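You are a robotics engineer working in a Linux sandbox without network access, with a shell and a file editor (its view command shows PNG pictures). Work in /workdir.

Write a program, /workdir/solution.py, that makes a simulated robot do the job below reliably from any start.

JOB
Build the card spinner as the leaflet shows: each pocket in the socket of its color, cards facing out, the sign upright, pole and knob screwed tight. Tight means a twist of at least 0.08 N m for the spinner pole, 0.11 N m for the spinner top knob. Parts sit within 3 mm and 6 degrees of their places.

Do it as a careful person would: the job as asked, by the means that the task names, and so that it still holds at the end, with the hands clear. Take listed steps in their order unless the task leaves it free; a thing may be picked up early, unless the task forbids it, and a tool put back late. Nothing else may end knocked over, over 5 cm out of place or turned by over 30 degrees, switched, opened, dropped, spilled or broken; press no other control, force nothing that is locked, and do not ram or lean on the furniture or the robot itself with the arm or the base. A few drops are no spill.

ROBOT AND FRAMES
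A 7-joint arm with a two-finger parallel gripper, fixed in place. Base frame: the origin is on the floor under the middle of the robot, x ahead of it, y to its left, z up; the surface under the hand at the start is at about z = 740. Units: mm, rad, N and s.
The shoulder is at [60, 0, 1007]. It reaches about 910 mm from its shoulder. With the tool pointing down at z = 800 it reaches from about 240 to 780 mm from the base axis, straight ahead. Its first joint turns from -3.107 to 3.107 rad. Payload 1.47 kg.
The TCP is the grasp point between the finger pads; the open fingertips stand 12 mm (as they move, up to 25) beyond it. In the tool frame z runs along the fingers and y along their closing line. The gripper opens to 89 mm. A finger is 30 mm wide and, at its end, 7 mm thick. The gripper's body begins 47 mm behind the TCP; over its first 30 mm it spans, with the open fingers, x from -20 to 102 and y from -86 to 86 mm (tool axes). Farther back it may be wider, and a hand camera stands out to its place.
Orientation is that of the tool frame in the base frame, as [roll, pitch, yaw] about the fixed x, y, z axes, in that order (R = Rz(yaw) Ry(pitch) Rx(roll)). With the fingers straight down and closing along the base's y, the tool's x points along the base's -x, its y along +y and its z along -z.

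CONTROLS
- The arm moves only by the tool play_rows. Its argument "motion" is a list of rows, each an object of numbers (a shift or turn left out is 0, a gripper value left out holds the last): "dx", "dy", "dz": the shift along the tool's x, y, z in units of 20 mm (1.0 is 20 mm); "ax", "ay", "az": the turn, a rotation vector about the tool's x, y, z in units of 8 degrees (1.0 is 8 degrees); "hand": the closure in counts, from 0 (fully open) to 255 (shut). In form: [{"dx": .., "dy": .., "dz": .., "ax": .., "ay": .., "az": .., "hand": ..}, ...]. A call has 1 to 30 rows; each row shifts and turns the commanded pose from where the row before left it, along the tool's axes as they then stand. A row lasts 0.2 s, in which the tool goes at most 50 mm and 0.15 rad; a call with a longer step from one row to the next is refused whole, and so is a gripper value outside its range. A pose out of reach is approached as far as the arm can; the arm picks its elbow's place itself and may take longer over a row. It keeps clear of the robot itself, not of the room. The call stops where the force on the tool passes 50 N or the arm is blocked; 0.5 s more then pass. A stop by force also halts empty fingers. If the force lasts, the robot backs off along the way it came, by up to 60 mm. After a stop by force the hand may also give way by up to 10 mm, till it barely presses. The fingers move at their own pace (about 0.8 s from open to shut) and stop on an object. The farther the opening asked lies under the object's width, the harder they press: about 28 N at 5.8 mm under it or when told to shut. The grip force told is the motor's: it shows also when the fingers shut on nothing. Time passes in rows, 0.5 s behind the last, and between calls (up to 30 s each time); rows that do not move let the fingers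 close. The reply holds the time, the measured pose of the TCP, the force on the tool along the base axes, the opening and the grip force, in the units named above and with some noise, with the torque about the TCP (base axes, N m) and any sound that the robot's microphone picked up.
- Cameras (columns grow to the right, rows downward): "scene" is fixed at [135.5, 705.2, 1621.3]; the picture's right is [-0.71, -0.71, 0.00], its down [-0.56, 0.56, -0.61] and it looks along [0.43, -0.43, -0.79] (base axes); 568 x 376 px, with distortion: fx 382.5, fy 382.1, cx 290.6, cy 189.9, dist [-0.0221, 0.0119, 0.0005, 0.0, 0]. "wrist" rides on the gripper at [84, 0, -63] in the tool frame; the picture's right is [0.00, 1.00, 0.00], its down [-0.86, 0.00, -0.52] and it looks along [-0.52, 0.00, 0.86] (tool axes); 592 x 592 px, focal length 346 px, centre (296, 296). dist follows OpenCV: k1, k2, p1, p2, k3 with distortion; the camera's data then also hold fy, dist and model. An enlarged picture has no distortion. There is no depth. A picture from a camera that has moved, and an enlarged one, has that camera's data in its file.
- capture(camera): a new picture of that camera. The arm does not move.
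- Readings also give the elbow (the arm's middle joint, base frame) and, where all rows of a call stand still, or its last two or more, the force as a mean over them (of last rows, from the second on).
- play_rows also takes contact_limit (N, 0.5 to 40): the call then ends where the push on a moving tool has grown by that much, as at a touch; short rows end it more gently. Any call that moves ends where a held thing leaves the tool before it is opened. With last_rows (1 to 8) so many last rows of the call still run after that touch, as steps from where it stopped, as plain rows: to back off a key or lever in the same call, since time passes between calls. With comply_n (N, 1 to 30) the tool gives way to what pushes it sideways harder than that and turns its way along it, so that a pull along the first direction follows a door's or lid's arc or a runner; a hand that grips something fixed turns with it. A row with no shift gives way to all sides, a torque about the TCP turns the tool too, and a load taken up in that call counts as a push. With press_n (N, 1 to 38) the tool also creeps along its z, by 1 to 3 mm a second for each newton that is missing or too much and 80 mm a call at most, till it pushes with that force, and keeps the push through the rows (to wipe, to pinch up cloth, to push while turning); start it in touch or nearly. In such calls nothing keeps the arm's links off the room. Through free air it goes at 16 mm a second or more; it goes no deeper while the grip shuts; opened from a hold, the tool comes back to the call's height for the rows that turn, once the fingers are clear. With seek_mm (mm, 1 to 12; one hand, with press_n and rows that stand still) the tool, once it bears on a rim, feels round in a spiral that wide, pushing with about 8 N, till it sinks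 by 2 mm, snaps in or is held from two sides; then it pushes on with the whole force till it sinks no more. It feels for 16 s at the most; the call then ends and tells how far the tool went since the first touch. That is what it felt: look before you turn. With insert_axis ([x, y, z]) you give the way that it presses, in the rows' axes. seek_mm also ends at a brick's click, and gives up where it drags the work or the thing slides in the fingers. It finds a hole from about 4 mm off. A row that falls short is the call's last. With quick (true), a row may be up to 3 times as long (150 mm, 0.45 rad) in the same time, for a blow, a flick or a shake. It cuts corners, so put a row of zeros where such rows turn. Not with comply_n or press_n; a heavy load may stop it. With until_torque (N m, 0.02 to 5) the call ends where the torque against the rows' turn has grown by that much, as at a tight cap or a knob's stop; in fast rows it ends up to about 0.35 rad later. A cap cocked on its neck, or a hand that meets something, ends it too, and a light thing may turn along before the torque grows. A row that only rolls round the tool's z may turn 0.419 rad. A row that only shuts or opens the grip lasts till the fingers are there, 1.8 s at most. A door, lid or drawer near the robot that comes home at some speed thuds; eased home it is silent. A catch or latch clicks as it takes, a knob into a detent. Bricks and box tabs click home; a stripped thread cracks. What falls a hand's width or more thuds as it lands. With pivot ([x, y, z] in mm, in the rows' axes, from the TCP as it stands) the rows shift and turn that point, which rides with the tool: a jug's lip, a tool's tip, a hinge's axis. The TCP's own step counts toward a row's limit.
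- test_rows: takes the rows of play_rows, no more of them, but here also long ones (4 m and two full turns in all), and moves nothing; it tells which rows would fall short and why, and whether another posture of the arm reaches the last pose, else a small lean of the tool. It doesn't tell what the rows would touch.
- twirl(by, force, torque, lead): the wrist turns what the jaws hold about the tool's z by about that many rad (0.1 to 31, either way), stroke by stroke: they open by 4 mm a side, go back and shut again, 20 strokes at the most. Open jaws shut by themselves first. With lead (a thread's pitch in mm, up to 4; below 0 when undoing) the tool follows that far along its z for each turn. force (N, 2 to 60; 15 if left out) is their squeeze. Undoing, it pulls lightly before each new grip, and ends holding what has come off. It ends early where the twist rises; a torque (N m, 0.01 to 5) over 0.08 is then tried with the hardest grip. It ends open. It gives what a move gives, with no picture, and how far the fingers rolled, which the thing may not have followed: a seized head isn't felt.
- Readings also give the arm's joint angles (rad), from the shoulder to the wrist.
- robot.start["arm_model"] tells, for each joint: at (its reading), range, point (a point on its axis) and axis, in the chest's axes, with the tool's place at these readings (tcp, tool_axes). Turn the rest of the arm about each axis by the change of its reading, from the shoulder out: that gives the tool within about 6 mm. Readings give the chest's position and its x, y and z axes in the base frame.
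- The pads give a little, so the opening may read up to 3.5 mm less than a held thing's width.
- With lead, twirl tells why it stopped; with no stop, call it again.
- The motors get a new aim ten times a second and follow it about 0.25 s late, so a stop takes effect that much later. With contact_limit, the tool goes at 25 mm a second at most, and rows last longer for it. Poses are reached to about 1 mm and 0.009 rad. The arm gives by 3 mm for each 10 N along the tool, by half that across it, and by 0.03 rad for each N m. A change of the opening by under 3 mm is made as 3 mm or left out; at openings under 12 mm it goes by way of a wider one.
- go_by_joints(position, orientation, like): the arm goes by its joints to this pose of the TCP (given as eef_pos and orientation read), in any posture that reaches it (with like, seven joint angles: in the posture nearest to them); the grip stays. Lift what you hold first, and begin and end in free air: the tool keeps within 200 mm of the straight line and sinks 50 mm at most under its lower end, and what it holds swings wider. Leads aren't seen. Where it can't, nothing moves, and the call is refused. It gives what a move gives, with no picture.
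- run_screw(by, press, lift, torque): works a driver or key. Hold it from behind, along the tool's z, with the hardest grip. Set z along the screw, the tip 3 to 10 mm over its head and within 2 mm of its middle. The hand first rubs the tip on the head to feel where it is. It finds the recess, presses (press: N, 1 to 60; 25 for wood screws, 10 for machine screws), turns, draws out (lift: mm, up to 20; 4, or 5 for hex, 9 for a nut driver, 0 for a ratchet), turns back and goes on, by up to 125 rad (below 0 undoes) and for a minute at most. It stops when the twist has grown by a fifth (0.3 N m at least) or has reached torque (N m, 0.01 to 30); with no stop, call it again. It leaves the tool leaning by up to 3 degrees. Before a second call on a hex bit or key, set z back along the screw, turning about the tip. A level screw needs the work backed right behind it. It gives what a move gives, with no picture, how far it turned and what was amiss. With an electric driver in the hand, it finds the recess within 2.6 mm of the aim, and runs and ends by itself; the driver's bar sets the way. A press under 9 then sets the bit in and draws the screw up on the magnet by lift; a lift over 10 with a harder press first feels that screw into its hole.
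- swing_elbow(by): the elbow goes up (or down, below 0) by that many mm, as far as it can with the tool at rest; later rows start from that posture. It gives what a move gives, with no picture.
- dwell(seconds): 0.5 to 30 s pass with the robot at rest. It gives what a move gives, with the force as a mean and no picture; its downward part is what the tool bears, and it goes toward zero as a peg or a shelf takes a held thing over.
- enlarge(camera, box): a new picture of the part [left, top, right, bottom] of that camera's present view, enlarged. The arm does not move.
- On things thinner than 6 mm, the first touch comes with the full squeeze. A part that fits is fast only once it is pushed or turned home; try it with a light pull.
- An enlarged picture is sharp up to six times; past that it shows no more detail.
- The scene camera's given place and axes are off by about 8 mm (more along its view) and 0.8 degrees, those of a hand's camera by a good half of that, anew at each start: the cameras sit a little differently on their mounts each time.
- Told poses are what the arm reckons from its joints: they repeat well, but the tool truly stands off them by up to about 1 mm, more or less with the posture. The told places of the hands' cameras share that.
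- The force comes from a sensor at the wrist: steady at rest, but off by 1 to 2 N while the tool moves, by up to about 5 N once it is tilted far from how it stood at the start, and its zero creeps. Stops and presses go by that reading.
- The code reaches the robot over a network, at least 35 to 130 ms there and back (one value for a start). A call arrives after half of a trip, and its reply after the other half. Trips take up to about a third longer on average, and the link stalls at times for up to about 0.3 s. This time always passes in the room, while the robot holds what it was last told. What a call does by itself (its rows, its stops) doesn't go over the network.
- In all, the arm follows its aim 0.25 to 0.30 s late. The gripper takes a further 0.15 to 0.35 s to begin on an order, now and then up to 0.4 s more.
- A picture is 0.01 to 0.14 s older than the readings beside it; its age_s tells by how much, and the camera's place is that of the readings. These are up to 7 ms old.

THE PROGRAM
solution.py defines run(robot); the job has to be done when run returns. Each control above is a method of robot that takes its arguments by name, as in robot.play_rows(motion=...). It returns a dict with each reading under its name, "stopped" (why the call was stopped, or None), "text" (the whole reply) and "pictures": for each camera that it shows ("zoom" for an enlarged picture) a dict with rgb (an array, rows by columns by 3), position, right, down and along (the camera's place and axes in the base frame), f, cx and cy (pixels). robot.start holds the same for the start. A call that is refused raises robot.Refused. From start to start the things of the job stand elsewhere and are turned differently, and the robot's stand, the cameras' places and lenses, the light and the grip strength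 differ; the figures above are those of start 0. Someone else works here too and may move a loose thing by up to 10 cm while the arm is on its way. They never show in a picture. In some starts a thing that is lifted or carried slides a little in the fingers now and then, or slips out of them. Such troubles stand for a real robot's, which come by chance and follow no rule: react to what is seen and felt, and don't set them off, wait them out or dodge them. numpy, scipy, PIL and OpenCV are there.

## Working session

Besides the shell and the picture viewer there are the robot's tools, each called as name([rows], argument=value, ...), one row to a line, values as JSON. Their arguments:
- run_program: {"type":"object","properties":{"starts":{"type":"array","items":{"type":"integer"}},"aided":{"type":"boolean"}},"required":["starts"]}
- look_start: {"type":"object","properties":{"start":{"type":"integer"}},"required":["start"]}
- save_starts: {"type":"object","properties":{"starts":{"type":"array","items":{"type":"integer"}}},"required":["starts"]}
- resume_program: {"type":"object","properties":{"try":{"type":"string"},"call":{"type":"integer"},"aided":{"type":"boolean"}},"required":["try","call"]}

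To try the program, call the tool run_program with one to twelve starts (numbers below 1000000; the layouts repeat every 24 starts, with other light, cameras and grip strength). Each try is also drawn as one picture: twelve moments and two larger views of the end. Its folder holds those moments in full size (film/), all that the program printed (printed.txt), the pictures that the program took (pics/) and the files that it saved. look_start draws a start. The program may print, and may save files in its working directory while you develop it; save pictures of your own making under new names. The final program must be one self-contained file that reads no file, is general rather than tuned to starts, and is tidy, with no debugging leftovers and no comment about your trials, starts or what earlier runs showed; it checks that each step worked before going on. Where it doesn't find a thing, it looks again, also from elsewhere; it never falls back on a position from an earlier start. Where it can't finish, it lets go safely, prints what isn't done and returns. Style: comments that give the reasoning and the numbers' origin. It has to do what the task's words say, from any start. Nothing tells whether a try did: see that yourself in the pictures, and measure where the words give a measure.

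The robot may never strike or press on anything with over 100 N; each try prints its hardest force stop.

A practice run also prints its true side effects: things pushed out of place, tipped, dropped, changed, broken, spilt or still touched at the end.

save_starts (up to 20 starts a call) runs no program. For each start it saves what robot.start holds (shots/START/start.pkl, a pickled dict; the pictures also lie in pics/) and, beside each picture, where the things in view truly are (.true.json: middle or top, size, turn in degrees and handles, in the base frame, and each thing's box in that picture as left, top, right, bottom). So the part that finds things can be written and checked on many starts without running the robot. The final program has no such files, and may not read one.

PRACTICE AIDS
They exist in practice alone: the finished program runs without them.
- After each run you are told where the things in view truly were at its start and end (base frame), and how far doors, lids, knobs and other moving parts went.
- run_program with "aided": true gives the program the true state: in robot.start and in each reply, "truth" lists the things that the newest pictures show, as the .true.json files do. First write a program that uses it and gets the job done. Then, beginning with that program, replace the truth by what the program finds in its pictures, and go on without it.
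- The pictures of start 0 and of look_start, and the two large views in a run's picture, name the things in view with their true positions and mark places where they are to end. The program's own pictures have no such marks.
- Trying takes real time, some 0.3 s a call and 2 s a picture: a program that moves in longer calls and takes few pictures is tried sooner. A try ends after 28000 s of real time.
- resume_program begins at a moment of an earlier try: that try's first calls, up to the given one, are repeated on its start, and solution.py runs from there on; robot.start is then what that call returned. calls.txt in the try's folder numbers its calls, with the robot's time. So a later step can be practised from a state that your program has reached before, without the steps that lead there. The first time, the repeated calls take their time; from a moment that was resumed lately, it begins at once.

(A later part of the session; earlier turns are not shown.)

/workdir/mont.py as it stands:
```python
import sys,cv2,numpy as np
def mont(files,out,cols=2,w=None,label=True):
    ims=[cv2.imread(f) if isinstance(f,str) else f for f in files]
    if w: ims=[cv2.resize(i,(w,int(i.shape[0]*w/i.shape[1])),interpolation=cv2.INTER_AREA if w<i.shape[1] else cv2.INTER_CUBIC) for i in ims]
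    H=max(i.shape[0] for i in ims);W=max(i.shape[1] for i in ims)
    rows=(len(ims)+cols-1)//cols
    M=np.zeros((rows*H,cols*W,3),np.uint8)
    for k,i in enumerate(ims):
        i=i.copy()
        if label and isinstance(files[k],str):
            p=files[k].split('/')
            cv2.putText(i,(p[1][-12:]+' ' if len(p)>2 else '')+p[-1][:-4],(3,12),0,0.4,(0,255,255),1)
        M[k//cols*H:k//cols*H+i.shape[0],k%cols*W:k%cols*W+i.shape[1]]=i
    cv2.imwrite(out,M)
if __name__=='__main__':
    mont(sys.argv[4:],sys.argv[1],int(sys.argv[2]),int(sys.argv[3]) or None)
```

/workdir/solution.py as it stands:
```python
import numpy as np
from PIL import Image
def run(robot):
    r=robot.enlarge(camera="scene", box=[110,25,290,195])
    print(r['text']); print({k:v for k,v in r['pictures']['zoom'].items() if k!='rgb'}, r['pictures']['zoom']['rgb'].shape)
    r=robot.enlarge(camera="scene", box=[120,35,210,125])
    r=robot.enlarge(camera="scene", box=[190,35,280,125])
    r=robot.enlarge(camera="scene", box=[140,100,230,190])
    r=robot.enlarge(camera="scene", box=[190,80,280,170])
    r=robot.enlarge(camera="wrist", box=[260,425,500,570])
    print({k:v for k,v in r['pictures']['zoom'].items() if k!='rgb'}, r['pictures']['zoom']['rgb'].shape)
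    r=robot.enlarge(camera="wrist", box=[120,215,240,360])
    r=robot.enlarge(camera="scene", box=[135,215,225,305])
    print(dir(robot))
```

View /workdir/tmp/a.png

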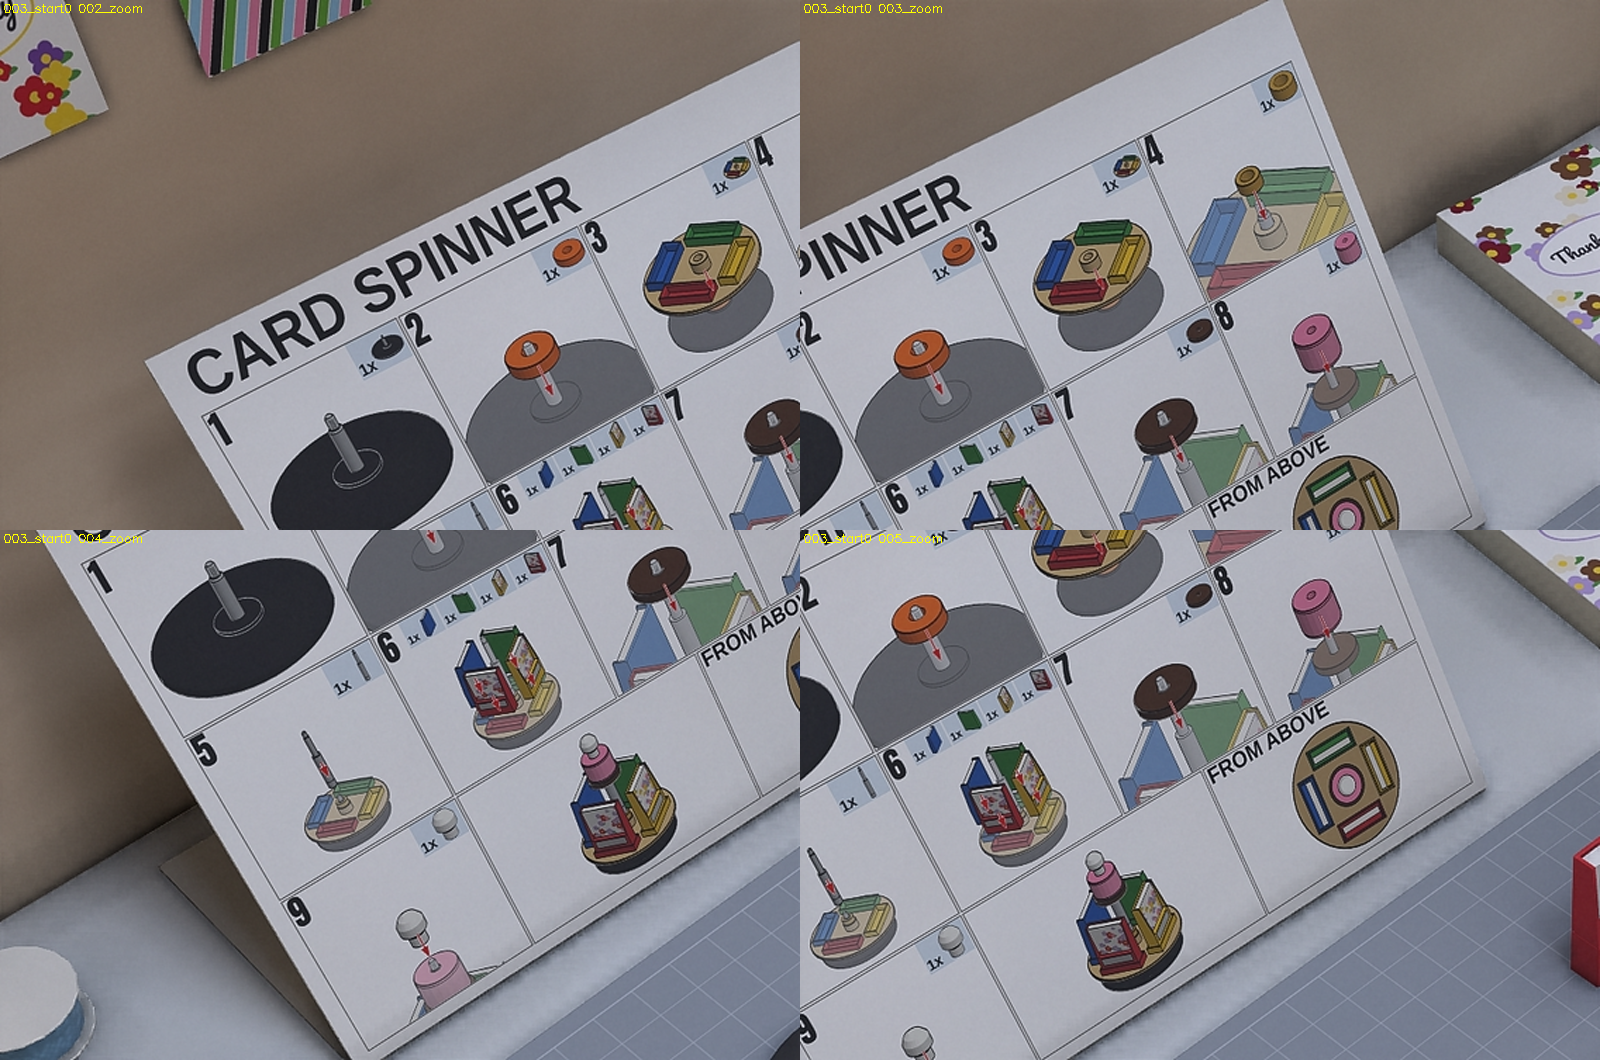

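View /workdir/tmp/b.png

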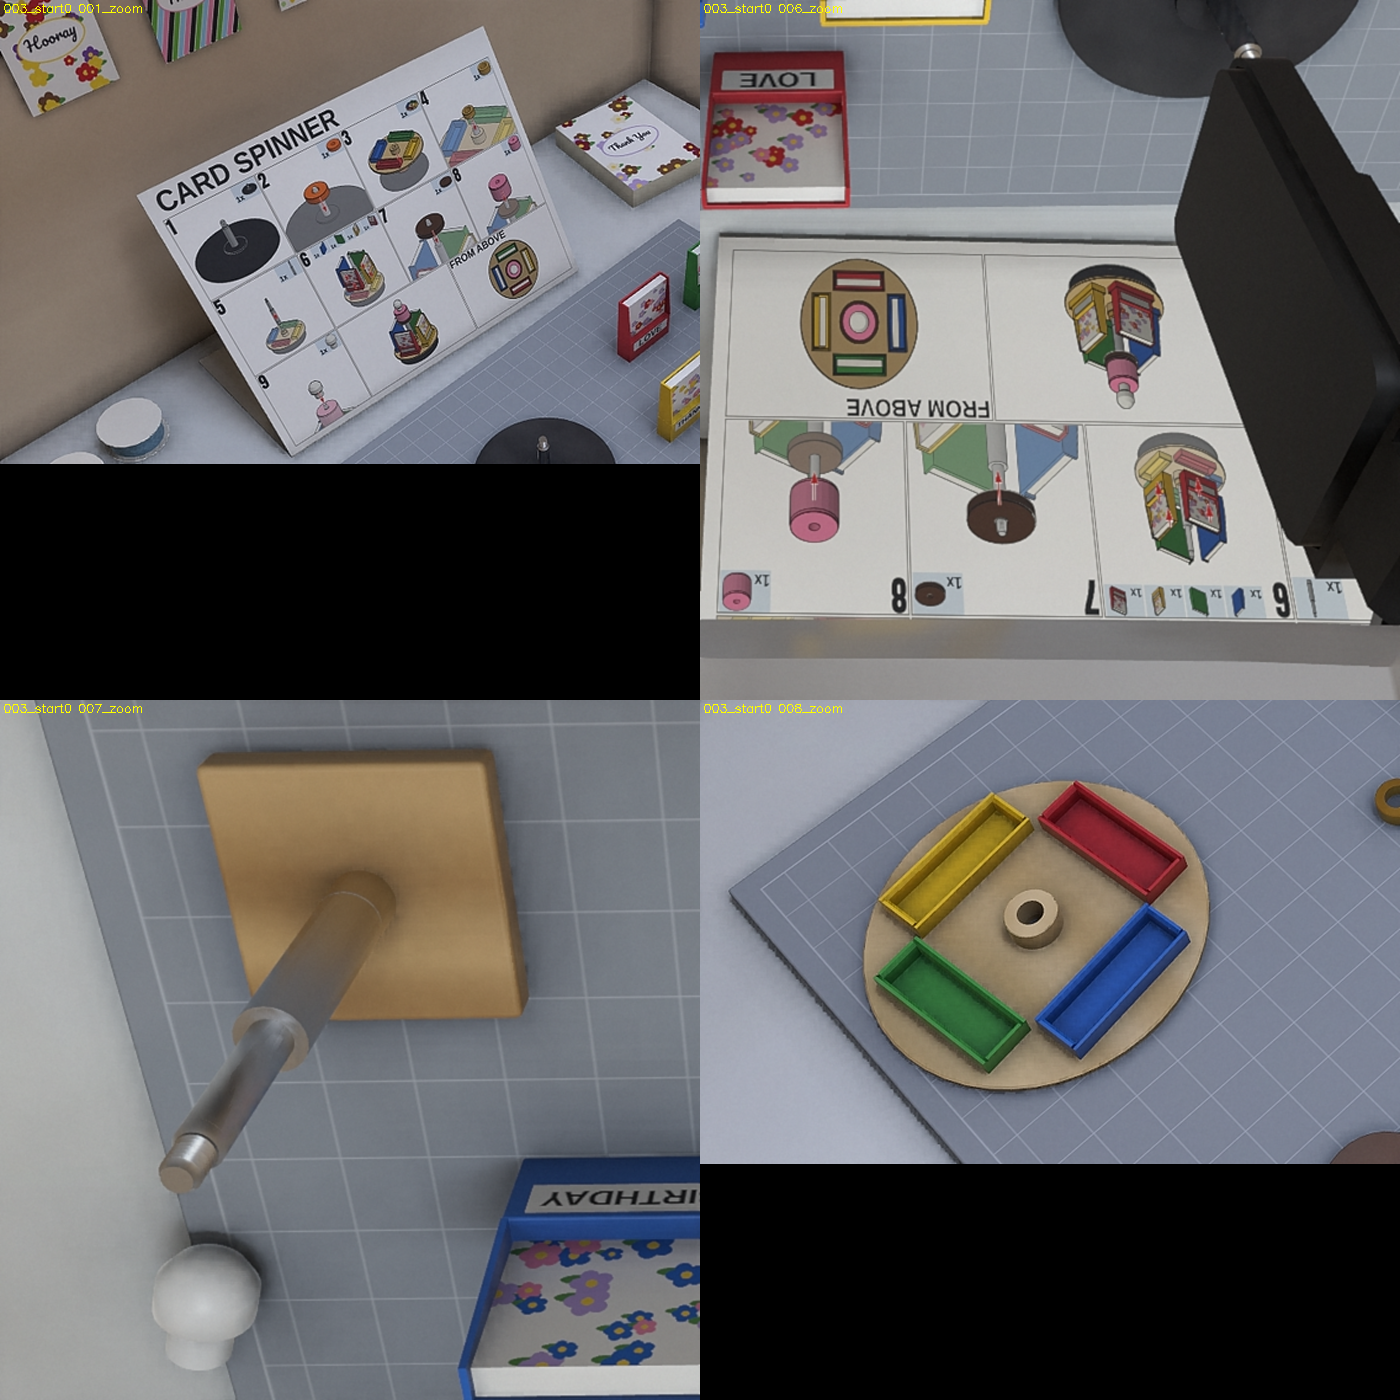

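```bash
cd /workdir; python3 mont.py tmp/a.png 4 480 $(for s in $(seq 0 11); do echo shots/$s/pics/000_scene.png; done); python3 mont.py tmp/b.png 4 480 $(for s in $(seq 12 23); do echo shots/$s/pics/000_scene.png; done)
python3 - <<'E'
import json,pickle,numpy as np
for s in range(24):
    T={}
    for c in ('scene','wrist'):
        for x in json.load(open(f'/workdir/shots/{s}/pics/000_{c}.true.json'))['things']: T[x['name']]=x
    d=pickle.load(open(f'/workdir/shots/{s}/start.pkl','rb'))
    print(s,np.round(d['eef_pos']).astype(int),np.round(d['pictures']['scene']['position']).astype(int),end=' ')
    for n,a in (('spinner foot','F'),('bearing ring','R'),('spinner turntable','T'),('brass collar','C'),('red card pocket','r'),('green card pocket','g'),('spinner pole','P'),('sign plate','S'),('sign drum','D'),('spinner top knob','K')):
        x=T.get(n)
        if not x: print(a,'none',end=' ');continue
        print(f"{a}{int(x['centre'][0])},{int(x['centre'][1])}"+(f"/y{int(x['yaw'])}" if a in 'rK' else '')+(f"/t{x['tilt']}/z{x['foot_top_z']}" if x['tilt'] not in (0,90) or (a=='K' and x['tilt']!=90) or (x['foot_top_z'][0]!=749 and a!='P') else ''),end=' ')
    print([n for n in T if n not in ('spinner foot','bearing ring','spinner turntable','brass collar','red card pocket','green card pocket','spinner pole','sign plate','sign drum','spinner top knob','blue card pocket','yellow card pocket','pole peg holder','grey project mat')])
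E
```

```text
0 [ 389   98 1070] [ 136  705 1621] F612,297 R467,129 T644,594 C572,421 r672,84/y-89 g675,-31 P470,-40 S422,561 D448,319 K596,-105/y-18 []
1 [ 409  343 1055] [ 176 -190 1580] F596,271 R436,72 T709,499 C426,272 r723,52/y-90 g722,-63 P517,-66 S445,450 D665,-46 K584,-84/y12 []
2 [ 380  264 1060] [ 185  -22 2108] F362,349 R117,452 T264,630 C42,576 r572,307/y-44 g655,227 P516,76 S187,287 D558,422 K443,53/y54 []
3 [ 494 -202  994] [ 150 -179 1672] F666,234 R447,257 T701,542 C450,562 r723,16/y-90 g723,-99 P518,-104 S523,479 D481,165 K506,305/y22 []
4 [ 456   77 1046] [ 185  443 1747] F664,306 R404,375 T689,513 C433,303 r667,105/y-90 g667,-10 P462,-15 S486,657 D454,479 K525,-111/y-102/t134/z[731.0, 780.0] []
5 [ 236  319 1093] [ 229 -336 1567] F624,233 R423,256 T621,483 C647,365 r659,-37/y-91 g656,-152 P451,-152 S384,490 D414,55 K717,-15/y-91 []
6 [ 388  -56 1088] [ 143  299 1806] F598,170 R379,300 T620,497 C414,207 r670,-18/y-91 g669,-133 P464,-135 S468,388 D409,-218/t20/z[737.0, 790.0] K709,55/y147 []
7 [ 533  -17 1026] [ 322  457 1799] F626,269 R348,289 T561,577 C412,295 r611,92/y-90 g611,-23 P406,-28 S362,644 D539,-83 K353,223/y-56 []
8 [ 417  -48 1104] [ 304  579 1605] F521,167 R703,229 T701,387 C485,315 r707,-44/y-91 g705,-159 P500,-161 S437,418 D758,116 K745,-73/y-84 []
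9 [ 472   55 1095] [ 402  447 1745] F571,151 R455,197 T607,424 C382,181 r668,-53/y-89 g669,-168 P464,-175 S427,395 D411,-87 K411,17/y-150 []
10 [ 398 -141 1051] [ 358 -230 1653] F625,254 R444,316 T691,521 C427,400 r727,25/y-90 g727,-90 P522,-95 S512,440 D775,293 K450,66/y152 []
11 [ 358  141 1102] [ 210  308 2135] F646,246 R334,66 T553,521 C556,395 r618,17/y-89 g619,-98 P414,-106 S392,345 D542,-190/t18/z[737.0, 789.0] K384,219/y-100 []
12 [ 303  322 1013] [ 361  223 1791] F597,160 R488,272 T689,417 C421,438 r707,-25/y-90 g707,-140 P502,-145 S472,527 D789,64 K528,43/y-90 []
13 [ 385  -72 1104] [ 132  614 1667] F567,357 R488,56 T624,547 C387,152 r664,32/y-91 g661,-83 P456,-83 S415,601 D418,251 K594,-154/y-99 []
14 [ 282  374 1098] [ 199 -154 1643] F566,220 R368,109 T608,547 C425,413 r657,13/y-91 g655,-102 P450,-103 S455,538 D685,109 K751,79/y-47 []
15 [ 442  298 1045] [ 135 -362 1588] F571,159 R412,539 T554,441 C395,118 r605,-55/y-90 g604,-170 P399,-173 S362,332 D535,-232 K375,192/y-176 []
16 [ 431 -169 1017] [ 299  661 1672] F572,189 R401,197 T633,425 C724,195 r661,-19/y-92 g658,-134 P453,-133 S453,579 D573,-152 K504,-48/y18 []
17 [ 395   24 1104] [ 176  719 1614] F432,314 R611,200 T652,517 C604,372 r664,100/y-91 g662,-15 P457,-18 S382,619 D604,30 K588,275/y52 []
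18 [ 387  -64 1075] [ 117  571 1603] F383,200 R676,216 T588,371 C337,87 r610,-28/y-91 g608,-143 P403,-144 S385,444 D434,-17 K554,-9/y-150 []
19 [ 467  258 1000] [  13 -263 1912] F628,233 R544,613 T694,502 C455,188 r724,29/y-90 g725,-86 P520,-92 S459,529 D564,3 K451,-60/y108 []
20 [ 395  241 1049] [ 344  127 1792] F476,249 R616,201 T641,540 C685,377 r617,55/y-90 g617,-60 P412,-65 S386,554 D508,376 K348,-119/y172 []
21 [ 292  301 1066] [ 343   57 1866] F749,165 R449,224 T705,382 C421,506 r709,-46/y-90 g710,-161 P505,-168 S529,181 D674,31 K652,-207/y-148/t90/z[747.0, 779.0] []
22 [ 415  336 1081] [ 190 -134 1616] F579,295 R409,539 T567,646 C428,281 r672,89/y-91 g670,-26 P465,-29 S422,351 D723,252 K722,63/y-132 []
23 [ 406  347 1026] [  58  499 1313] F578,340 R592,534 T601,674 C452,281 r672,135/y-90 g671,20 P466,16 S386,513 D590,-33 K382,-12/y159 []
```

View /workdir/tmp/a.png

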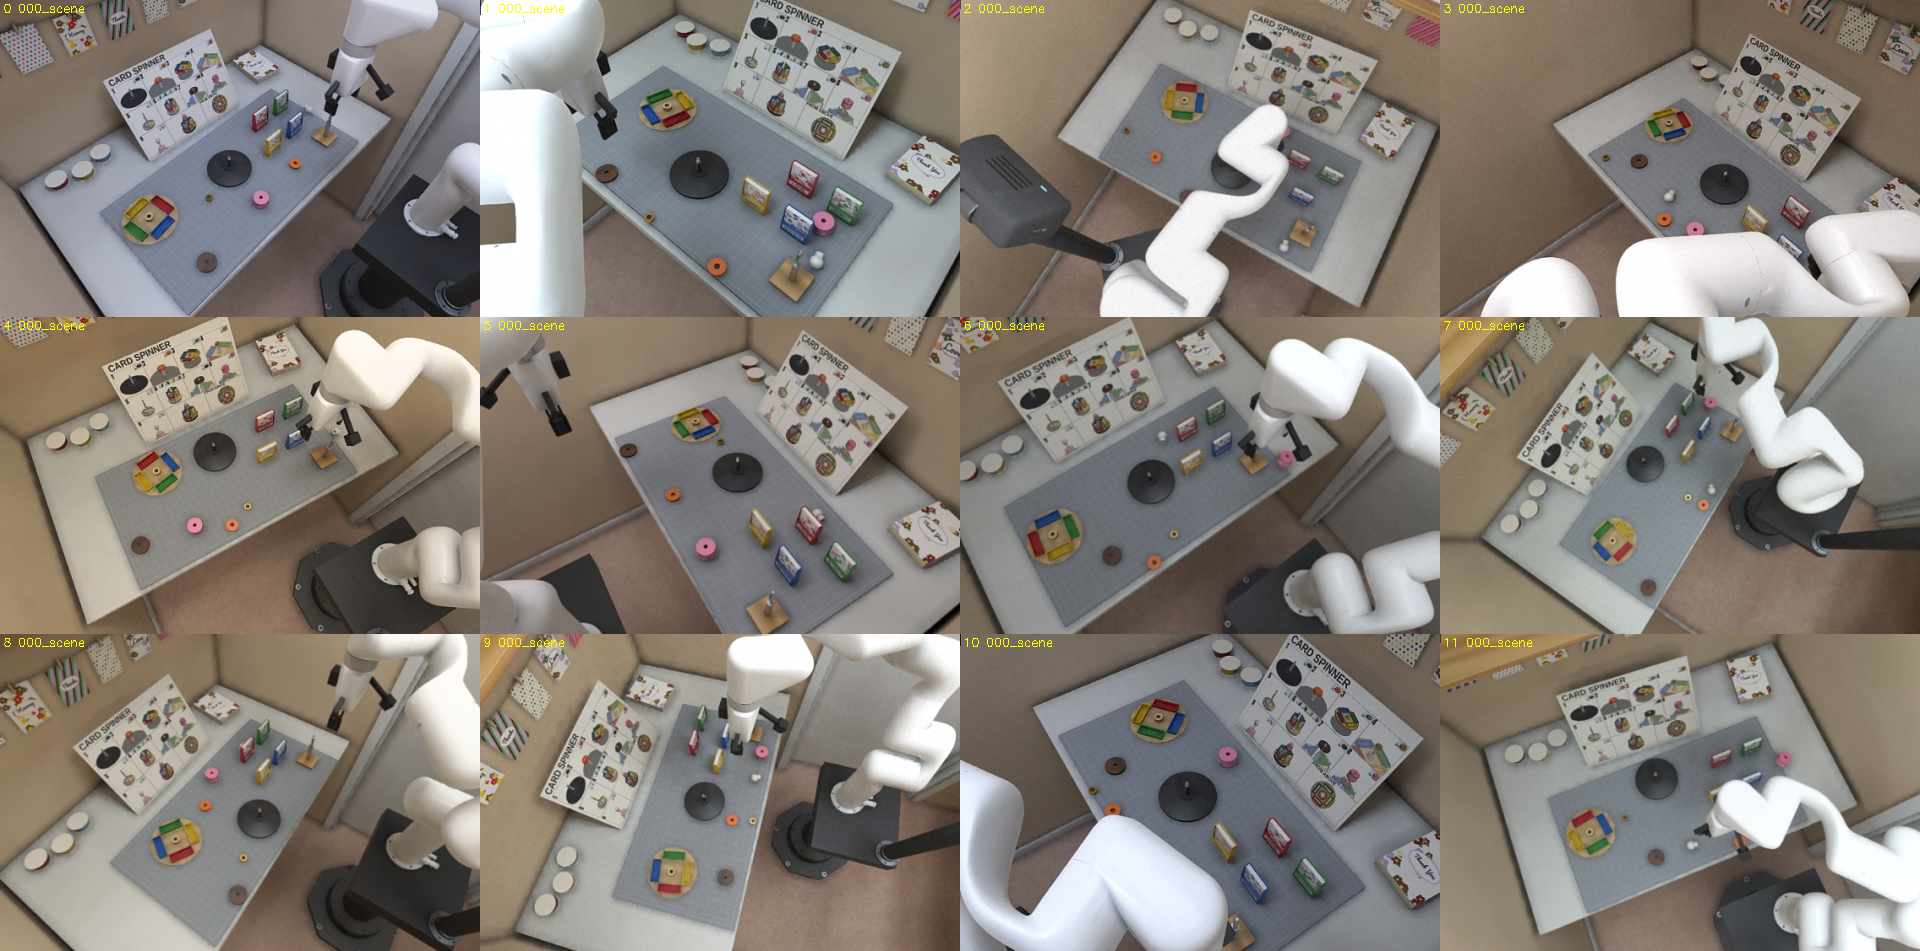

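View /workdir/tmp/b.png

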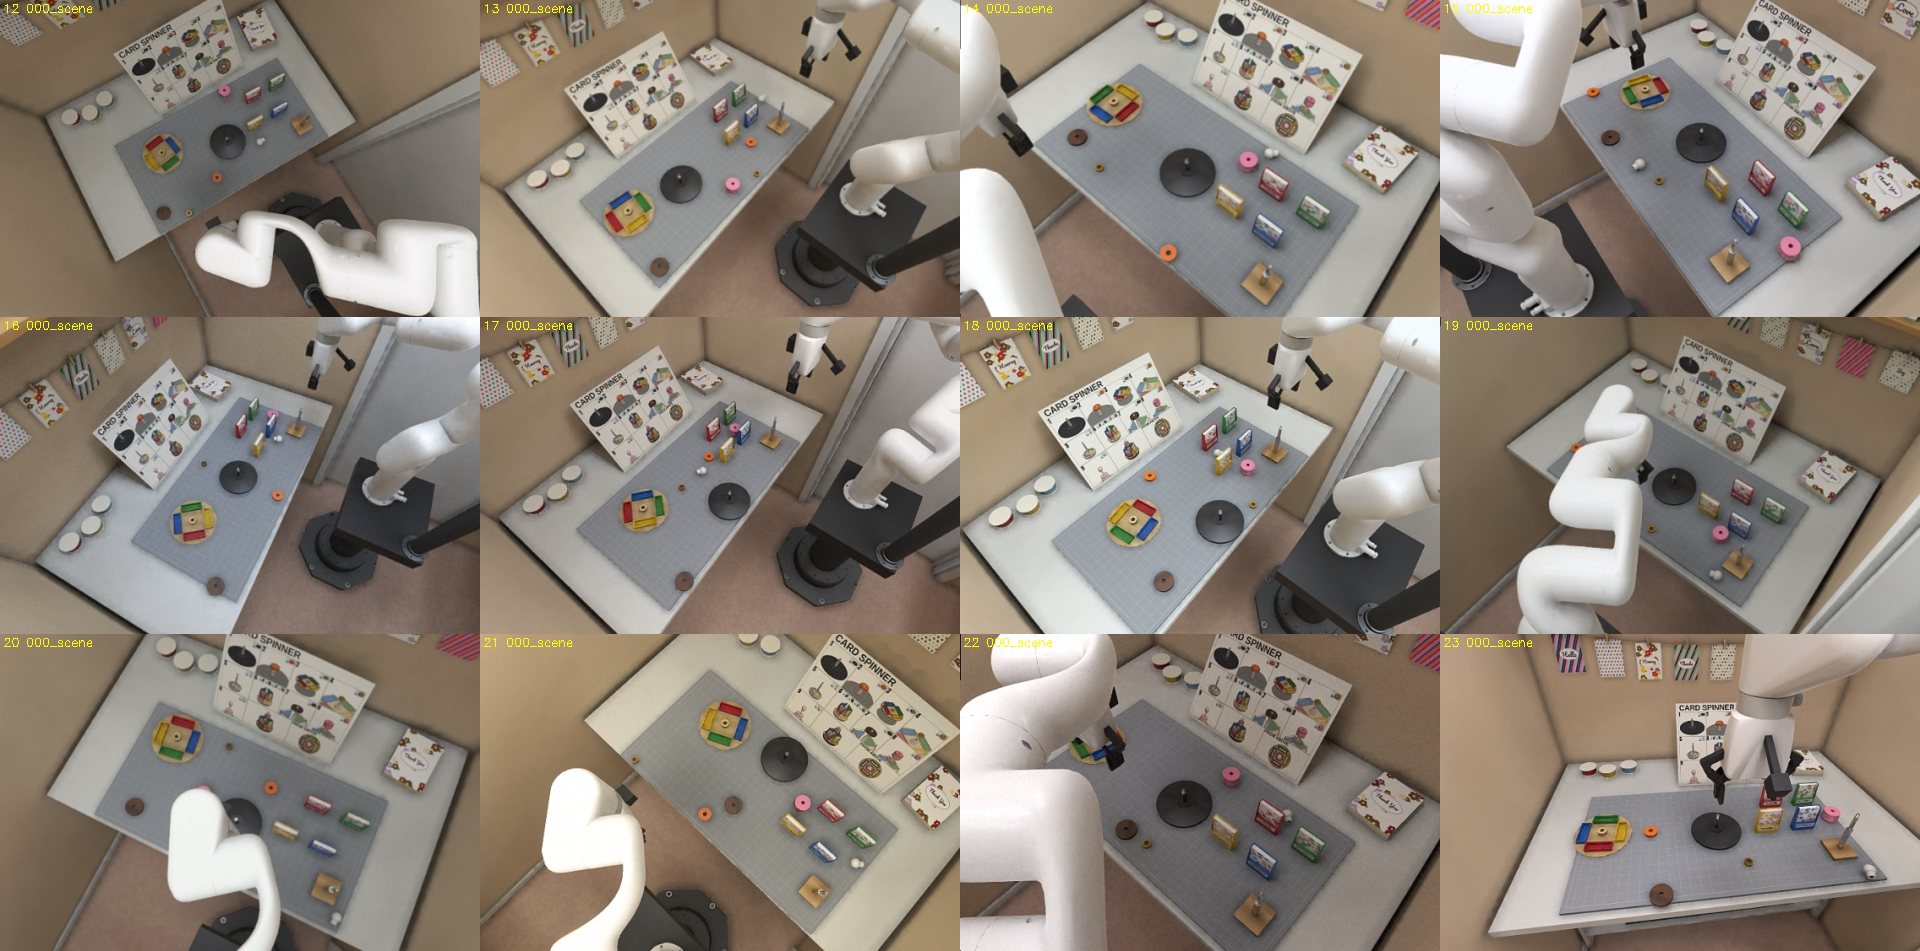

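```bash
cd /workdir; mkdir -p dev; cat > dev/base0.py <<'E'
import numpy as np, cv2, pickle
from scipy.spatial.transform import Rotation as Rot
def Rz(a): return Rot.from_euler('z',a).as_matrix()
DOWN=np.diag([-1.,1,-1])
def down(yaw,tilt=0.): return Rz(yaw)@DOWN@Rot.from_euler('y',tilt).as_matrix()
class A:
    def __init__(s,robot):
        s.r=robot; s.take(robot.start); s.log=[]
    def take(s,r):
        s.last=r
        if 'eef_pos' in r:
            s.p=np.array(r['eef_pos'],float); s.R=Rot.from_euler('xyz',r['orientation']).as_matrix(); s.q=np.array(r['joint angles'])
        return r
    def rows(s,p,R,step=45,ang=0.14,hand=None):
        rv=Rot.from_matrix(s.R.T@R).as_rotvec(); d=np.array(p)-s.p
        n=max(1,int(np.ceil(max(np.linalg.norm(d)/step,np.linalg.norm(rv)/ang))))
        out=[];Rc=s.R
        for i in range(n):
            t=Rc.T@d/n/20; a=rv/n/np.radians(8)
            out.append(dict(dx=t[0],dy=t[1],dz=t[2],ax=a[0],ay=a[1],az=a[2]))
            if hand is not None: out[-1]['hand']=hand
            Rc=Rc@Rot.from_rotvec(rv/n).as_matrix()
        return out
    def move(s,p,R=None,step=45,hand=None,**k):
        R=s.R if R is None else R
        rows=s.rows(p,R,step,hand=hand)
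        for i in range(0,len(rows),30):
            r=s.take(s.r.play_rows(motion=rows[i:i+30],**k))
        print('move',np.round(p,1),'err',np.round(s.p-p,1),np.round(Rot.from_matrix(s.R@R.T).as_rotvec(),3),'q',s.q,'F',r['contact_force'],r['stopped'],list(r.get('pictures',{})),r['time'])
        return r
    def hand(s,h):
        r=s.take(s.r.play_rows(motion=[dict(hand=h)])); print('hand',h,r['opening'],r['finger_force'],r['time']); return r
    def zoom(s,c,half,tag=''):
        w=s.r.capture(camera='wrist')['pictures']['wrist']
        d=np.array(c)-w['position']; z=d@w['along']
        u=w['cx']+w['f']*(d@w['right'])/z; v=w['cy']+w['f']*(d@w['down'])/z; h=max(50,w['f']*half/z)
        u=np.clip(u,h,592-h);v=np.clip(v,h,592-h)
        r=s.r.enlarge(camera='wrist',box=[int(u-h),int(v-h),int(u+h),int(v+h)])
        s.log.append(dict(tag=tag,p=s.p,R=s.R,q=s.q,w=w,z=r['pictures']['zoom']))
    def view(s,c,dist,yaw,tilt):
        R=down(yaw,tilt); cam=np.array([84,0,-63.]); al=np.array([-.5168,0,.8561])
        return np.array(c)-R@(cam+al*dist),R
E
cat dev/base0.py > solution.py; cat >> solution.py <<'E'
def run(robot):
    a=A(robot)
    T={t['name']:t for t in robot.start['truth']['things']} if isinstance(robot.start['truth'],dict) else {t['name']:t for t in robot.start['truth']}
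    print(T.keys())
    r=a.move(a.p+[0,0,-20]); print(r['text']); print(r.keys())
    for n,half,dist in (('sign drum',40,200),('bearing ring',30,200),('spinner foot',90,230),('brass collar',20,200),('sign plate',40,200),('spinner turntable',95,230),('yellow card pocket',60,230),('spinner pole',75,250),('spinner top knob',30,270)):
        c=np.array(T[n]['centre'])
        for yaw,tilt in ((0,0.54),(0,0),(0,-0.35)):
            p,R=a.view(c,dist,yaw,tilt)
            while p[2]<(920 if c[1]<200 else 850):
                dist+=10; p,R=a.view(c,dist,yaw,tilt)
            a.move(p,R); a.zoom(c,half,n)
    pickle.dump(a.log,open('log.pkl','wb'))
    for h in (50,100,150,200,230,255,0): a.hand(h); robot.capture(camera='wrist')
E
```

```text
(no output)
```

run_program(starts=[0], aided=true)

```text
start 0: the program ran to its end; ended at 63 s after 96 calls; force stops 0; side effects: none; picture: runs/004_start0/film.png
truly, at the start (base frame, mm): spinner foot middle [612.0, 297.0, 783.0], turned -16.0 degrees; bearing ring middle [467.0, 129.0, 754.0], turned 180.0 degrees; spinner turntable middle [644.0, 594.0, 758.0], turned 9.0 degrees; brass collar middle [572.0, 421.0, 754.0], turned -29.0 degrees; red card pocket middle [672.0, 84.0, 791.0], turned -89.0 degrees; yellow card pocket middle [561.0, 137.0, 791.0], turned -89.0 degrees; green card pocket middle [675.0, -31.0, 791.0], turned -89.0 degrees; blue card pocket middle [563.0, 22.0, 791.0], turned -89.0 degrees; sign plate middle [422.0, 561.0, 753.0], turned -75.0 degrees; sign drum middle [448.0, 319.0, 766.0], turned 66.0 degrees; spinner pole middle [470.0, -40.0, 824.0], turned -89.0 degrees; spinner top knob middle [596.0, -105.0, 763.0], turned -18.0 degrees; pole peg holder middle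 [470.0, -40.0, 760.0], turned -89.0 degrees; grey project mat middle [573.0, 287.0, 744.0], turned -89.0 degrees
truly, at the end (base frame, mm): spinner foot middle [612.0, 297.0, 783.0], turned -16.0 degrees; bearing ring middle [467.0, 129.0, 754.0], turned 180.0 degrees; spinner turntable middle [644.0, 594.0, 758.0], turned 9.0 degrees; brass collar middle [572.0, 421.0, 754.0], turned -29.0 degrees; red card pocket middle [672.0, 84.0, 791.0], turned -89.0 degrees; yellow card pocket middle [561.0, 137.0, 791.0], turned -89.0 degrees; green card pocket middle [675.0, -31.0, 791.0], turned -89.0 degrees; blue card pocket middle [563.0, 22.0, 791.0], turned -89.0 degrees; sign plate middle [422.0, 561.0, 753.0], turned -75.0 degrees; sign drum middle [448.0, 319.0, 766.0], turned 66.0 degrees; spinner pole middle [470.0, -40.0, 824.0], turned -89.0 degrees; spinner top knob middle [596.0, -105.0, 763.0], turned -18.0 degrees; pole peg holder middle [470.0, -40.0, 760.0], turned -89.0 degrees; grey project mat middle [573.0, 287.0, 744.0], turned -89.0 degrees
 -21.7] [ 0.    -0.533 -0.001] q [ 0.937  1.232 -0.044  0.386  0.047  1.527 -2.22 ] F [0.0, -0.4, 0.1] None [] 33.3
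move [609.1 594.  891.9] err [-121.9  -21.3  -22.4] [ 0.001  0.007 -0.   ] q [ 0.937  1.23  -0.044  0.389  0.047  1.527 -2.222] F [0.3, -0.2, 0.6] None [] 34.3
move [565.3 594.  871.8] err [-53.6 -15.5  -1.7] [0.003 0.235 0.001] q [ 0.958  1.203 -0.093  0.459 -0.003  1.408 -2.213] F [0.0, -0.1, 0.2] None [] 35.5
move [599.9 137.  923.8] err [ 0.1 -0.5  0.3] [ 0.003 -0.004  0.002] q [ 0.222  0.915 -0.059  0.792  0.148  1.962 -2.951] F [-0.2, -0.6, 0.8] None [] 38.8
move [526.1 137.  924.9] err [0.1 0.8 0.1] [-0.004  0.002  0.   ] q [ 0.363  0.099 -0.077  2.046  0.007  0.998 -2.859] F [-0.1, -0.3, 0.7] None [] 40.5
move [459.  137.  923.6] err [-0.4 -0.5 -0. ] [ 0.001 -0.001 -0.001] q [ 3.650e-01 -3.020e-01 -2.000e-03  2.599e+00 -2.440e-01  5.270e-01
 -2.585e+00] F [0.2, -0.2, 0.3] None [] 41.9
move [508.9 -40.  976.8] err [-0.4 -0.1 -0.8] [ 0.001  0.006 -0.002] q [ 2.192 -1.021 -1.599  1.405 -0.745  2.112 -2.588] F [-0.5, -0.5, 0.2] None [] 45.6
move [424.8 -40.  975. ] err [24.3  5.9  0.7] [-0.017  0.161  0.015] q [ 1.635 -1.04  -1.203  2.061 -0.848  1.744 -2.48 ] F [-0.2, 0.5, 0.3] stopped in row 4: the arm was blocked; the commanded pose is now the measured one [] 47.1
move [375.8 -40.  950.4] err [69.8  9.  23.9] [-0.021  0.493  0.02 ] q [ 1.616 -1.049 -1.185  2.094 -0.857  1.728 -2.473] F [0.0, 0.0, 0.1] stopped in row 2: the arm was blocked (forearm on something outside); the commanded pose is now the measured one [] 48.2
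move [ 634.8 -105.   935.8] err [-186.6   72.7   38.5] [-0.011 -0.392  0.027] q [ 1.623 -1.045 -1.194  2.082 -0.857  1.73  -2.478] F [-0.1, -0.1, 0.2] stopped in row 2: the arm was blocked (forearm on something outside); the commanded pose is now the measured one [] 49.2
move [ 540.5 -105.   931.1] err [-73.7  63.5  37.8] [-0.038  0.111  0.034] q [ 1.6   -0.946 -1.248  2.072 -0.848  1.628 -2.557] F [-0.1, -1.1, 0.2] stopped in row 3: the arm was blocked (forearm on something outside); the commanded pose is now the measured one [] 51.0
move [ 462.8 -105.   920.7] err [ 3.6 64.9 45.9] [-0.041  0.449  0.035] q [ 1.58  -0.93  -1.246  2.093 -0.84   1.595 -2.573] F [-0.2, -0.4, 0.6] stopped in row 2: the arm was blocked; the commanded pose is now the measured one [] 52.8
hand 50 72.0 0.0 54.3
hand 100 54.0 0.0 55.8
hand 150 36.9 0.0 57.2
hand 200 18.9 0.0 58.5
hand 230 8.1 0.1 59.8
hand 255 0.0 22.5 60.9
hand 0 88.8 0.0 62.8
```

```bash
cd /workdir; head -c 7000 runs/004_start0/printed.txt; ls runs/004_start0 runs/004_start0/pics | head -30
```

```text
dict_keys(['spinner foot', 'bearing ring', 'spinner turntable', 'brass collar', 'red card pocket', 'yellow card pocket', 'green card pocket', 'blue card pocket', 'sign plate', 'sign drum', 'spinner pole', 'spinner top knob', 'pole peg holder', 'grey project mat'])
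move [ 389.4   97.7 1050.2] err [-0.2 -0.1  0.1] [-0.     0.002 -0.001] q [ 1.213 -0.644 -0.688  2.222 -0.393  1.456 -2.461] F [0.1, -0.2, 0.2] None [] 0.8
time: 0.8
eef_pos: [389.2, 97.6, 1050.3]
orientation: [3.142, -0.002, 3.142]
contact_force: [0.1, -0.2, 0.2]
wrist_torque: [0.04, 0.03, 0.01]
opening: 88.8
finger_force: 0.1
joint angles: [1.213, -0.644, -0.688, 2.222, -0.393, 1.456, -2.461]
elbow: [40.9, -146.1, 1266.1]
joints allow a turn about the tool's z of: [6.109, -1.571]
chest position: [0.0, 0.2, 1007.0]
chest axes: [[1.0, 0.0, 0.0], [0.0, 1.0, 0.0], [0.0, 0.0, 1.0]]
dict_keys(['stopped', 'text', 'time', 'eef_pos', 'orientation', 'contact_force', 'wrist_torque', 'opening', 'finger_force', 'joint angles', 'elbow', "joints allow a turn about the tool's z of", 'chest position', 'chest axes', 'truth', 'pictures'])
move [487.  319.  868.8] err [ 0.5  0.1 -1.1] [-0.001 -0.001  0.002] q [ 0.99   0.848 -0.745  1.279  0.686  1.756 -2.925] F [-0.5, -0.3, -0.6] None [] 2.9
move [428.6 319.  874.2] err [-0.4  0.5  1. ] [ 0.002  0.004 -0.004] q [ 1.73   0.347 -1.08   2.094  0.393  0.92  -2.709] F [-0.5, -0.4, 0.4] None [] 4.6
move [392.7 319.  861. ] err [ 0.3 -0.5 -0.1] [ 0.001 -0.01  -0.003] q [ 2.393  0.309 -1.536  2.466  0.077  0.433 -2.309] F [0.4, -0.2, 0.3] None [] 6.0
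move [505.8 129.  926.8] err [ 0.7  2.4 -0.1] [-0.003  0.008  0.004] q [ 0.538  0.504 -0.405  1.508  0.255  1.717 -3.054] F [-0.4, -0.7, 0.5] None [] 9.0
move [411.5 129.  922.1] err [ 1.2 -1.4 -0.6] [ 0.004 -0.    -0.004] q [ 0.703 -0.278 -0.346  2.45  -0.108  0.956 -2.704] F [-0.4, -0.2, 0.2] None [] 11.3
move [318.2 129.  924.3] err [-0.9 -0.9 -0.5] [ 0.    -0.004  0.002] q [ 0.635 -0.897 -0.066  2.962 -0.342  0.806 -2.351] F [0.0, -0.2, 0.1] None [] 12.7
move [650.9 297.  915.8] err [-47.8 -24.6   0.3] [-0.    -0.123  0.002] q [ 0.424  1.127 -0.134  0.424  0.281  1.979 -2.74 ] F [-0.4, -0.4, 0.4] None [] 15.6
move [577.1 297.  916.9] err [-0.6  0.3 -0.1] [-0.001  0.002  0.001] q [ 0.756  0.483 -0.295  1.559  0.15   1.124 -2.714] F [-0.6, -0.2, 0.0] None [] 17.4
move [533.3 297.  896.8] err [0.5 0.  0.2] [-0.002 -0.005 -0.004] q [ 0.986  0.222 -0.391  2.101 -0.229  0.557 -2.346] F [0.2, 0.0, 0.4] None [] 18.7
move [611.  421.  856.8] err [-23.  -35.3  10.6] [ 0.002 -0.249  0.003] q [ 0.592  1.21  -0.11   0.41   0.257  1.77  -2.585] F [-0.4, -0.4, 0.2] None [] 21.0
move [552.6 421.  862.2] err [ 0.1 -0.2 -0.3] [-0.002 -0.005 -0.002] q [ 0.878  0.726 -0.246  1.328  0.178  1.108 -2.527] F [0.1, -0.3, 0.4] None [] 22.6
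move [508.9 421.  855.3] err [0.4 0.5 0.7] [ 0.001  0.003 -0.   ] q [ 1.215  0.504 -0.447  1.845 -0.082  0.6   -2.238] F [0.3, 0.9, 0.1] None [] 24.1
move [461.  561.  855.8] err [ 11.2 -37.3  -1.2] [ 0.001 -0.23   0.003] q [ 0.829  1.255 -0.059  0.374  0.283  1.728 -2.327] F [-0.4, -0.3, 0.7] None [] 26.1
move [402.6 561.  861.2] err [1.1 0.4 0.9] [-0.001 -0.004 -0.002] q [ 1.058  0.756 -0.052  1.257  0.037  1.129 -2.136] F [0.3, -0.5, 0.5] None [] 28.5
move [358.9 561.  854.3] err [-0.3  0.4 -0.8] [ 0.002  0.004 -0.003] q [ 1.335  0.593 -0.204  1.627 -0.283  0.815 -1.782] F [0.1, -0.2, 0.2] None [] 30.6
move [682.9 594.  890.8] err [-196.2  -20.5  -21.7] [ 0.    -0.533 -0.001] q [ 0.937  1.232 -0.044  0.386  0.047  1.527 -2.22 ] F [0.0, -0.4, 0.1] None [] 33.3
move [609.1 594.  891.9] err [-121.9  -21.3  -22.4] [ 0.001  0.007 -0.   ] q [ 0.937  1.23  -0.044  0.389  0.047  1.527 -2.222] F [0.3, -0.2, 0.6] None [] 34.3
move [565.3 594.  871.8] err [-53.6 -15.5  -1.7] [0.003 0.235 0.001] q [ 0.958  1.203 -0.093  0.459 -0.003  1.408 -2.213] F [0.0, -0.1, 0.2] None [] 35.5
move [599.9 137.  923.8] err [ 0.1 -0.5  0.3] [ 0.003 -0.004  0.002] q [ 0.222  0.915 -0.059  0.792  0.148  1.962 -2.951] F [-0.2, -0.6, 0.8] None [] 38.8
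move [526.1 137.  924.9] err [0.1 0.8 0.1] [-0.004  0.002  0.   ] q [ 0.363  0.099 -0.077  2.046  0.007  0.998 -2.859] F [-0.1, -0.3, 0.7] None [] 40.5
move [459.  137.  923.6] err [-0.4 -0.5 -0. ] [ 0.001 -0.001 -0.001] q [ 3.650e-01 -3.020e-01 -2.000e-03  2.599e+00 -2.440e-01  5.270e-01
 -2.585e+00] F [0.2, -0.2, 0.3] None [] 41.9
move [508.9 -40.  976.8] err [-0.4 -0.1 -0.8] [ 0.001  0.006 -0.002] q [ 2.192 -1.021 -1.599  1.405 -0.745  2.112 -2.588] F [-0.5, -0.5, 0.2] None [] 45.6
move [424.8 -40.  975. ] err [24.3  5.9  0.7] [-0.017  0.161  0.015] q [ 1.635 -1.04  -1.203  2.061 -0.848  1.744 -2.48 ] F [-0.2, 0.5, 0.3] stopped in row 4: the arm was blocked; the commanded pose is now the measured one [] 47.1
move [375.8 -40.  950.4] err [69.8  9.  23.9] [-0.021  0.493  0.02 ] q [ 1.616 -1.049 -1.185  2.094 -0.857  1.728 -2.473] F [0.0, 0.0, 0.1] stopped in row 2: the arm was blocked (forearm on something outside); the commanded pose is now the measured one [] 48.2
move [ 634.8 -105.   935.8] err [-186.6   72.7   38.5] [-0.011 -0.392  0.027] q [ 1.623 -1.045 -1.194  2.082 -0.857  1.73  -2.478] F [-0.1, -0.1, 0.2] stopped in row 2: the arm was blocked (forearm on something outside); the commanded pose is now the measured one [] 49.2
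move [ 540.5 -105.   931.1] err [-73.7  63.5  37.8] [-0.038  0.111  0.034] q [ 1.6   -0.946 -1.248  2.072 -0.848  1.628 -2.557] F [-0.1, -1.1, 0.2] stopped in row 3: the arm was blocked (forearm on something outside); the commanded pose is now the measured one [] 51.0
move [ 462.8 -105.   920.7] err [ 3.6 64.9 45.9] [-0.041  0.449  0.035] q [ 1.58  -0.93  -1.246  2.093 -0.84   1.595 -2.573] F [-0.2, -0.4, 0.6] stopped in row 2: the arm was blocked; the commanded pose is now the measured one [] 52.8
hand 50 72.0 0.0 54.3
hand 100 54.0 0.0 55.8
hand 150 36.9 0.0 57.2
hand 200 18.9 0.0 58.5
hand 230 8.1 0.1 59.8
hand 255 0.0 22.5 60.9
hand 0 88.8 0.0 62.8
runs/004_start0:
calls.txt
film
film.png
log.pkl
pics
printed.txt
solution.py

runs/004_start0/pics:
000_scene.json
000_scene.png
000_wrist.json
000_wrist.png
003_wrist.json
003_wrist.png
004_zoom.json
004_zoom.png
006_wrist.json
006_wrist.png
007_zoom.json
007_zoom.png
010_wrist.json
010_wrist.png
011_zoom.json
011_zoom.png
013_wrist.json
013_wrist.png
014_zoom.json
014_zoom.png
```

View /workdir/runs/004_start0/film.png

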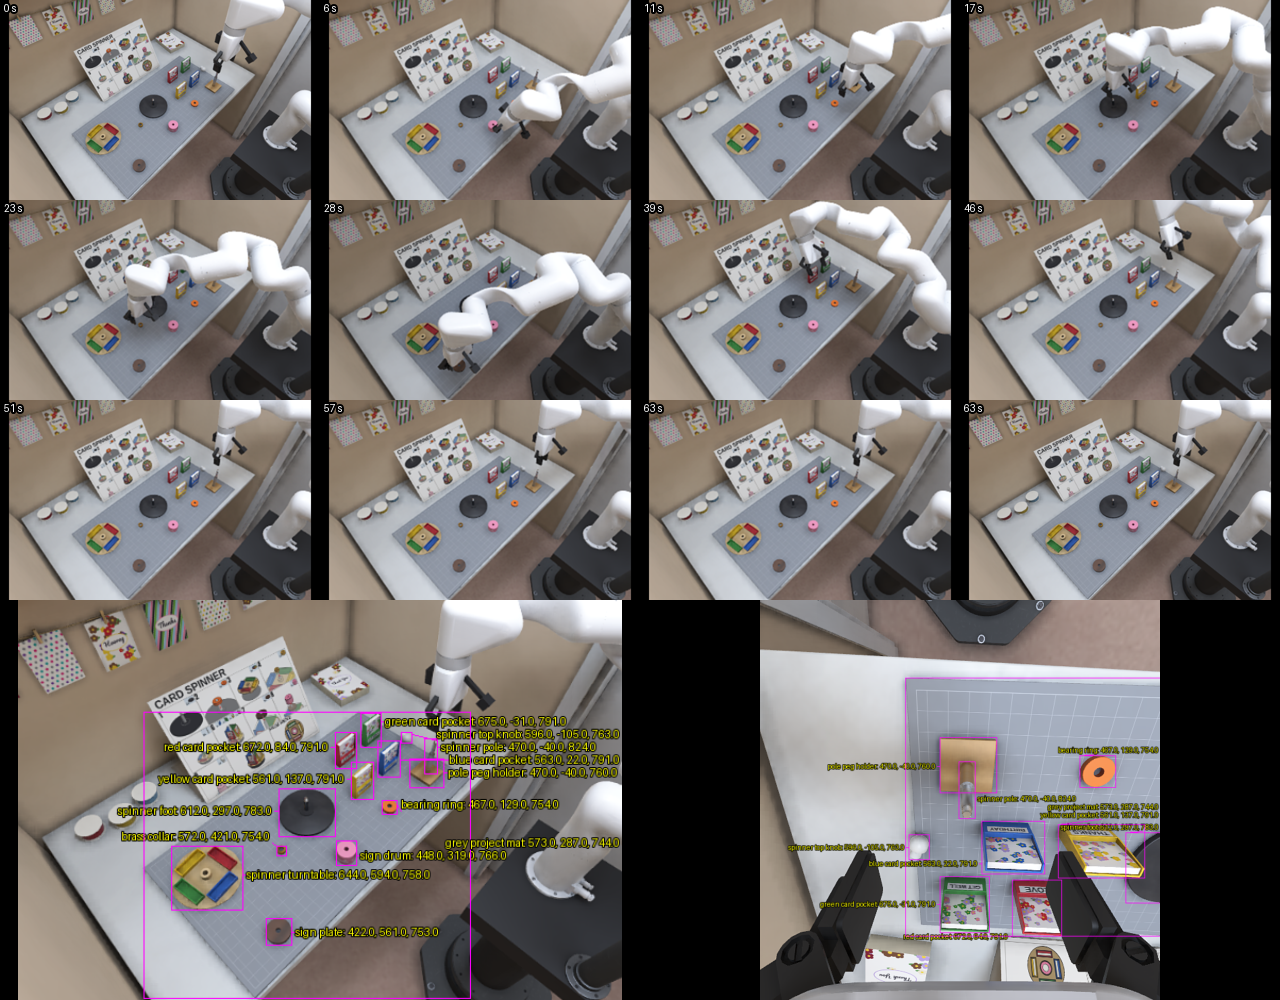

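```bash
cd /workdir; Z=(runs/004_start0/pics/*zoom.png); python3 mont.py tmp/a.png 3 520 ${Z[@]:0:9};  python3 mont.py tmp/b.png 3 520 ${Z[@]:9:3} ${Z[@]:12:3} ${Z[@]:15:3}; python3 mont.py tmp/c.png 3 520 ${Z[@]:18:9}; W=(runs/004_start0/pics/*wrist.png);  python3 mont.py tmp/d.png 4 400 ${W[@]: -8}
```

```text
(no output)
```

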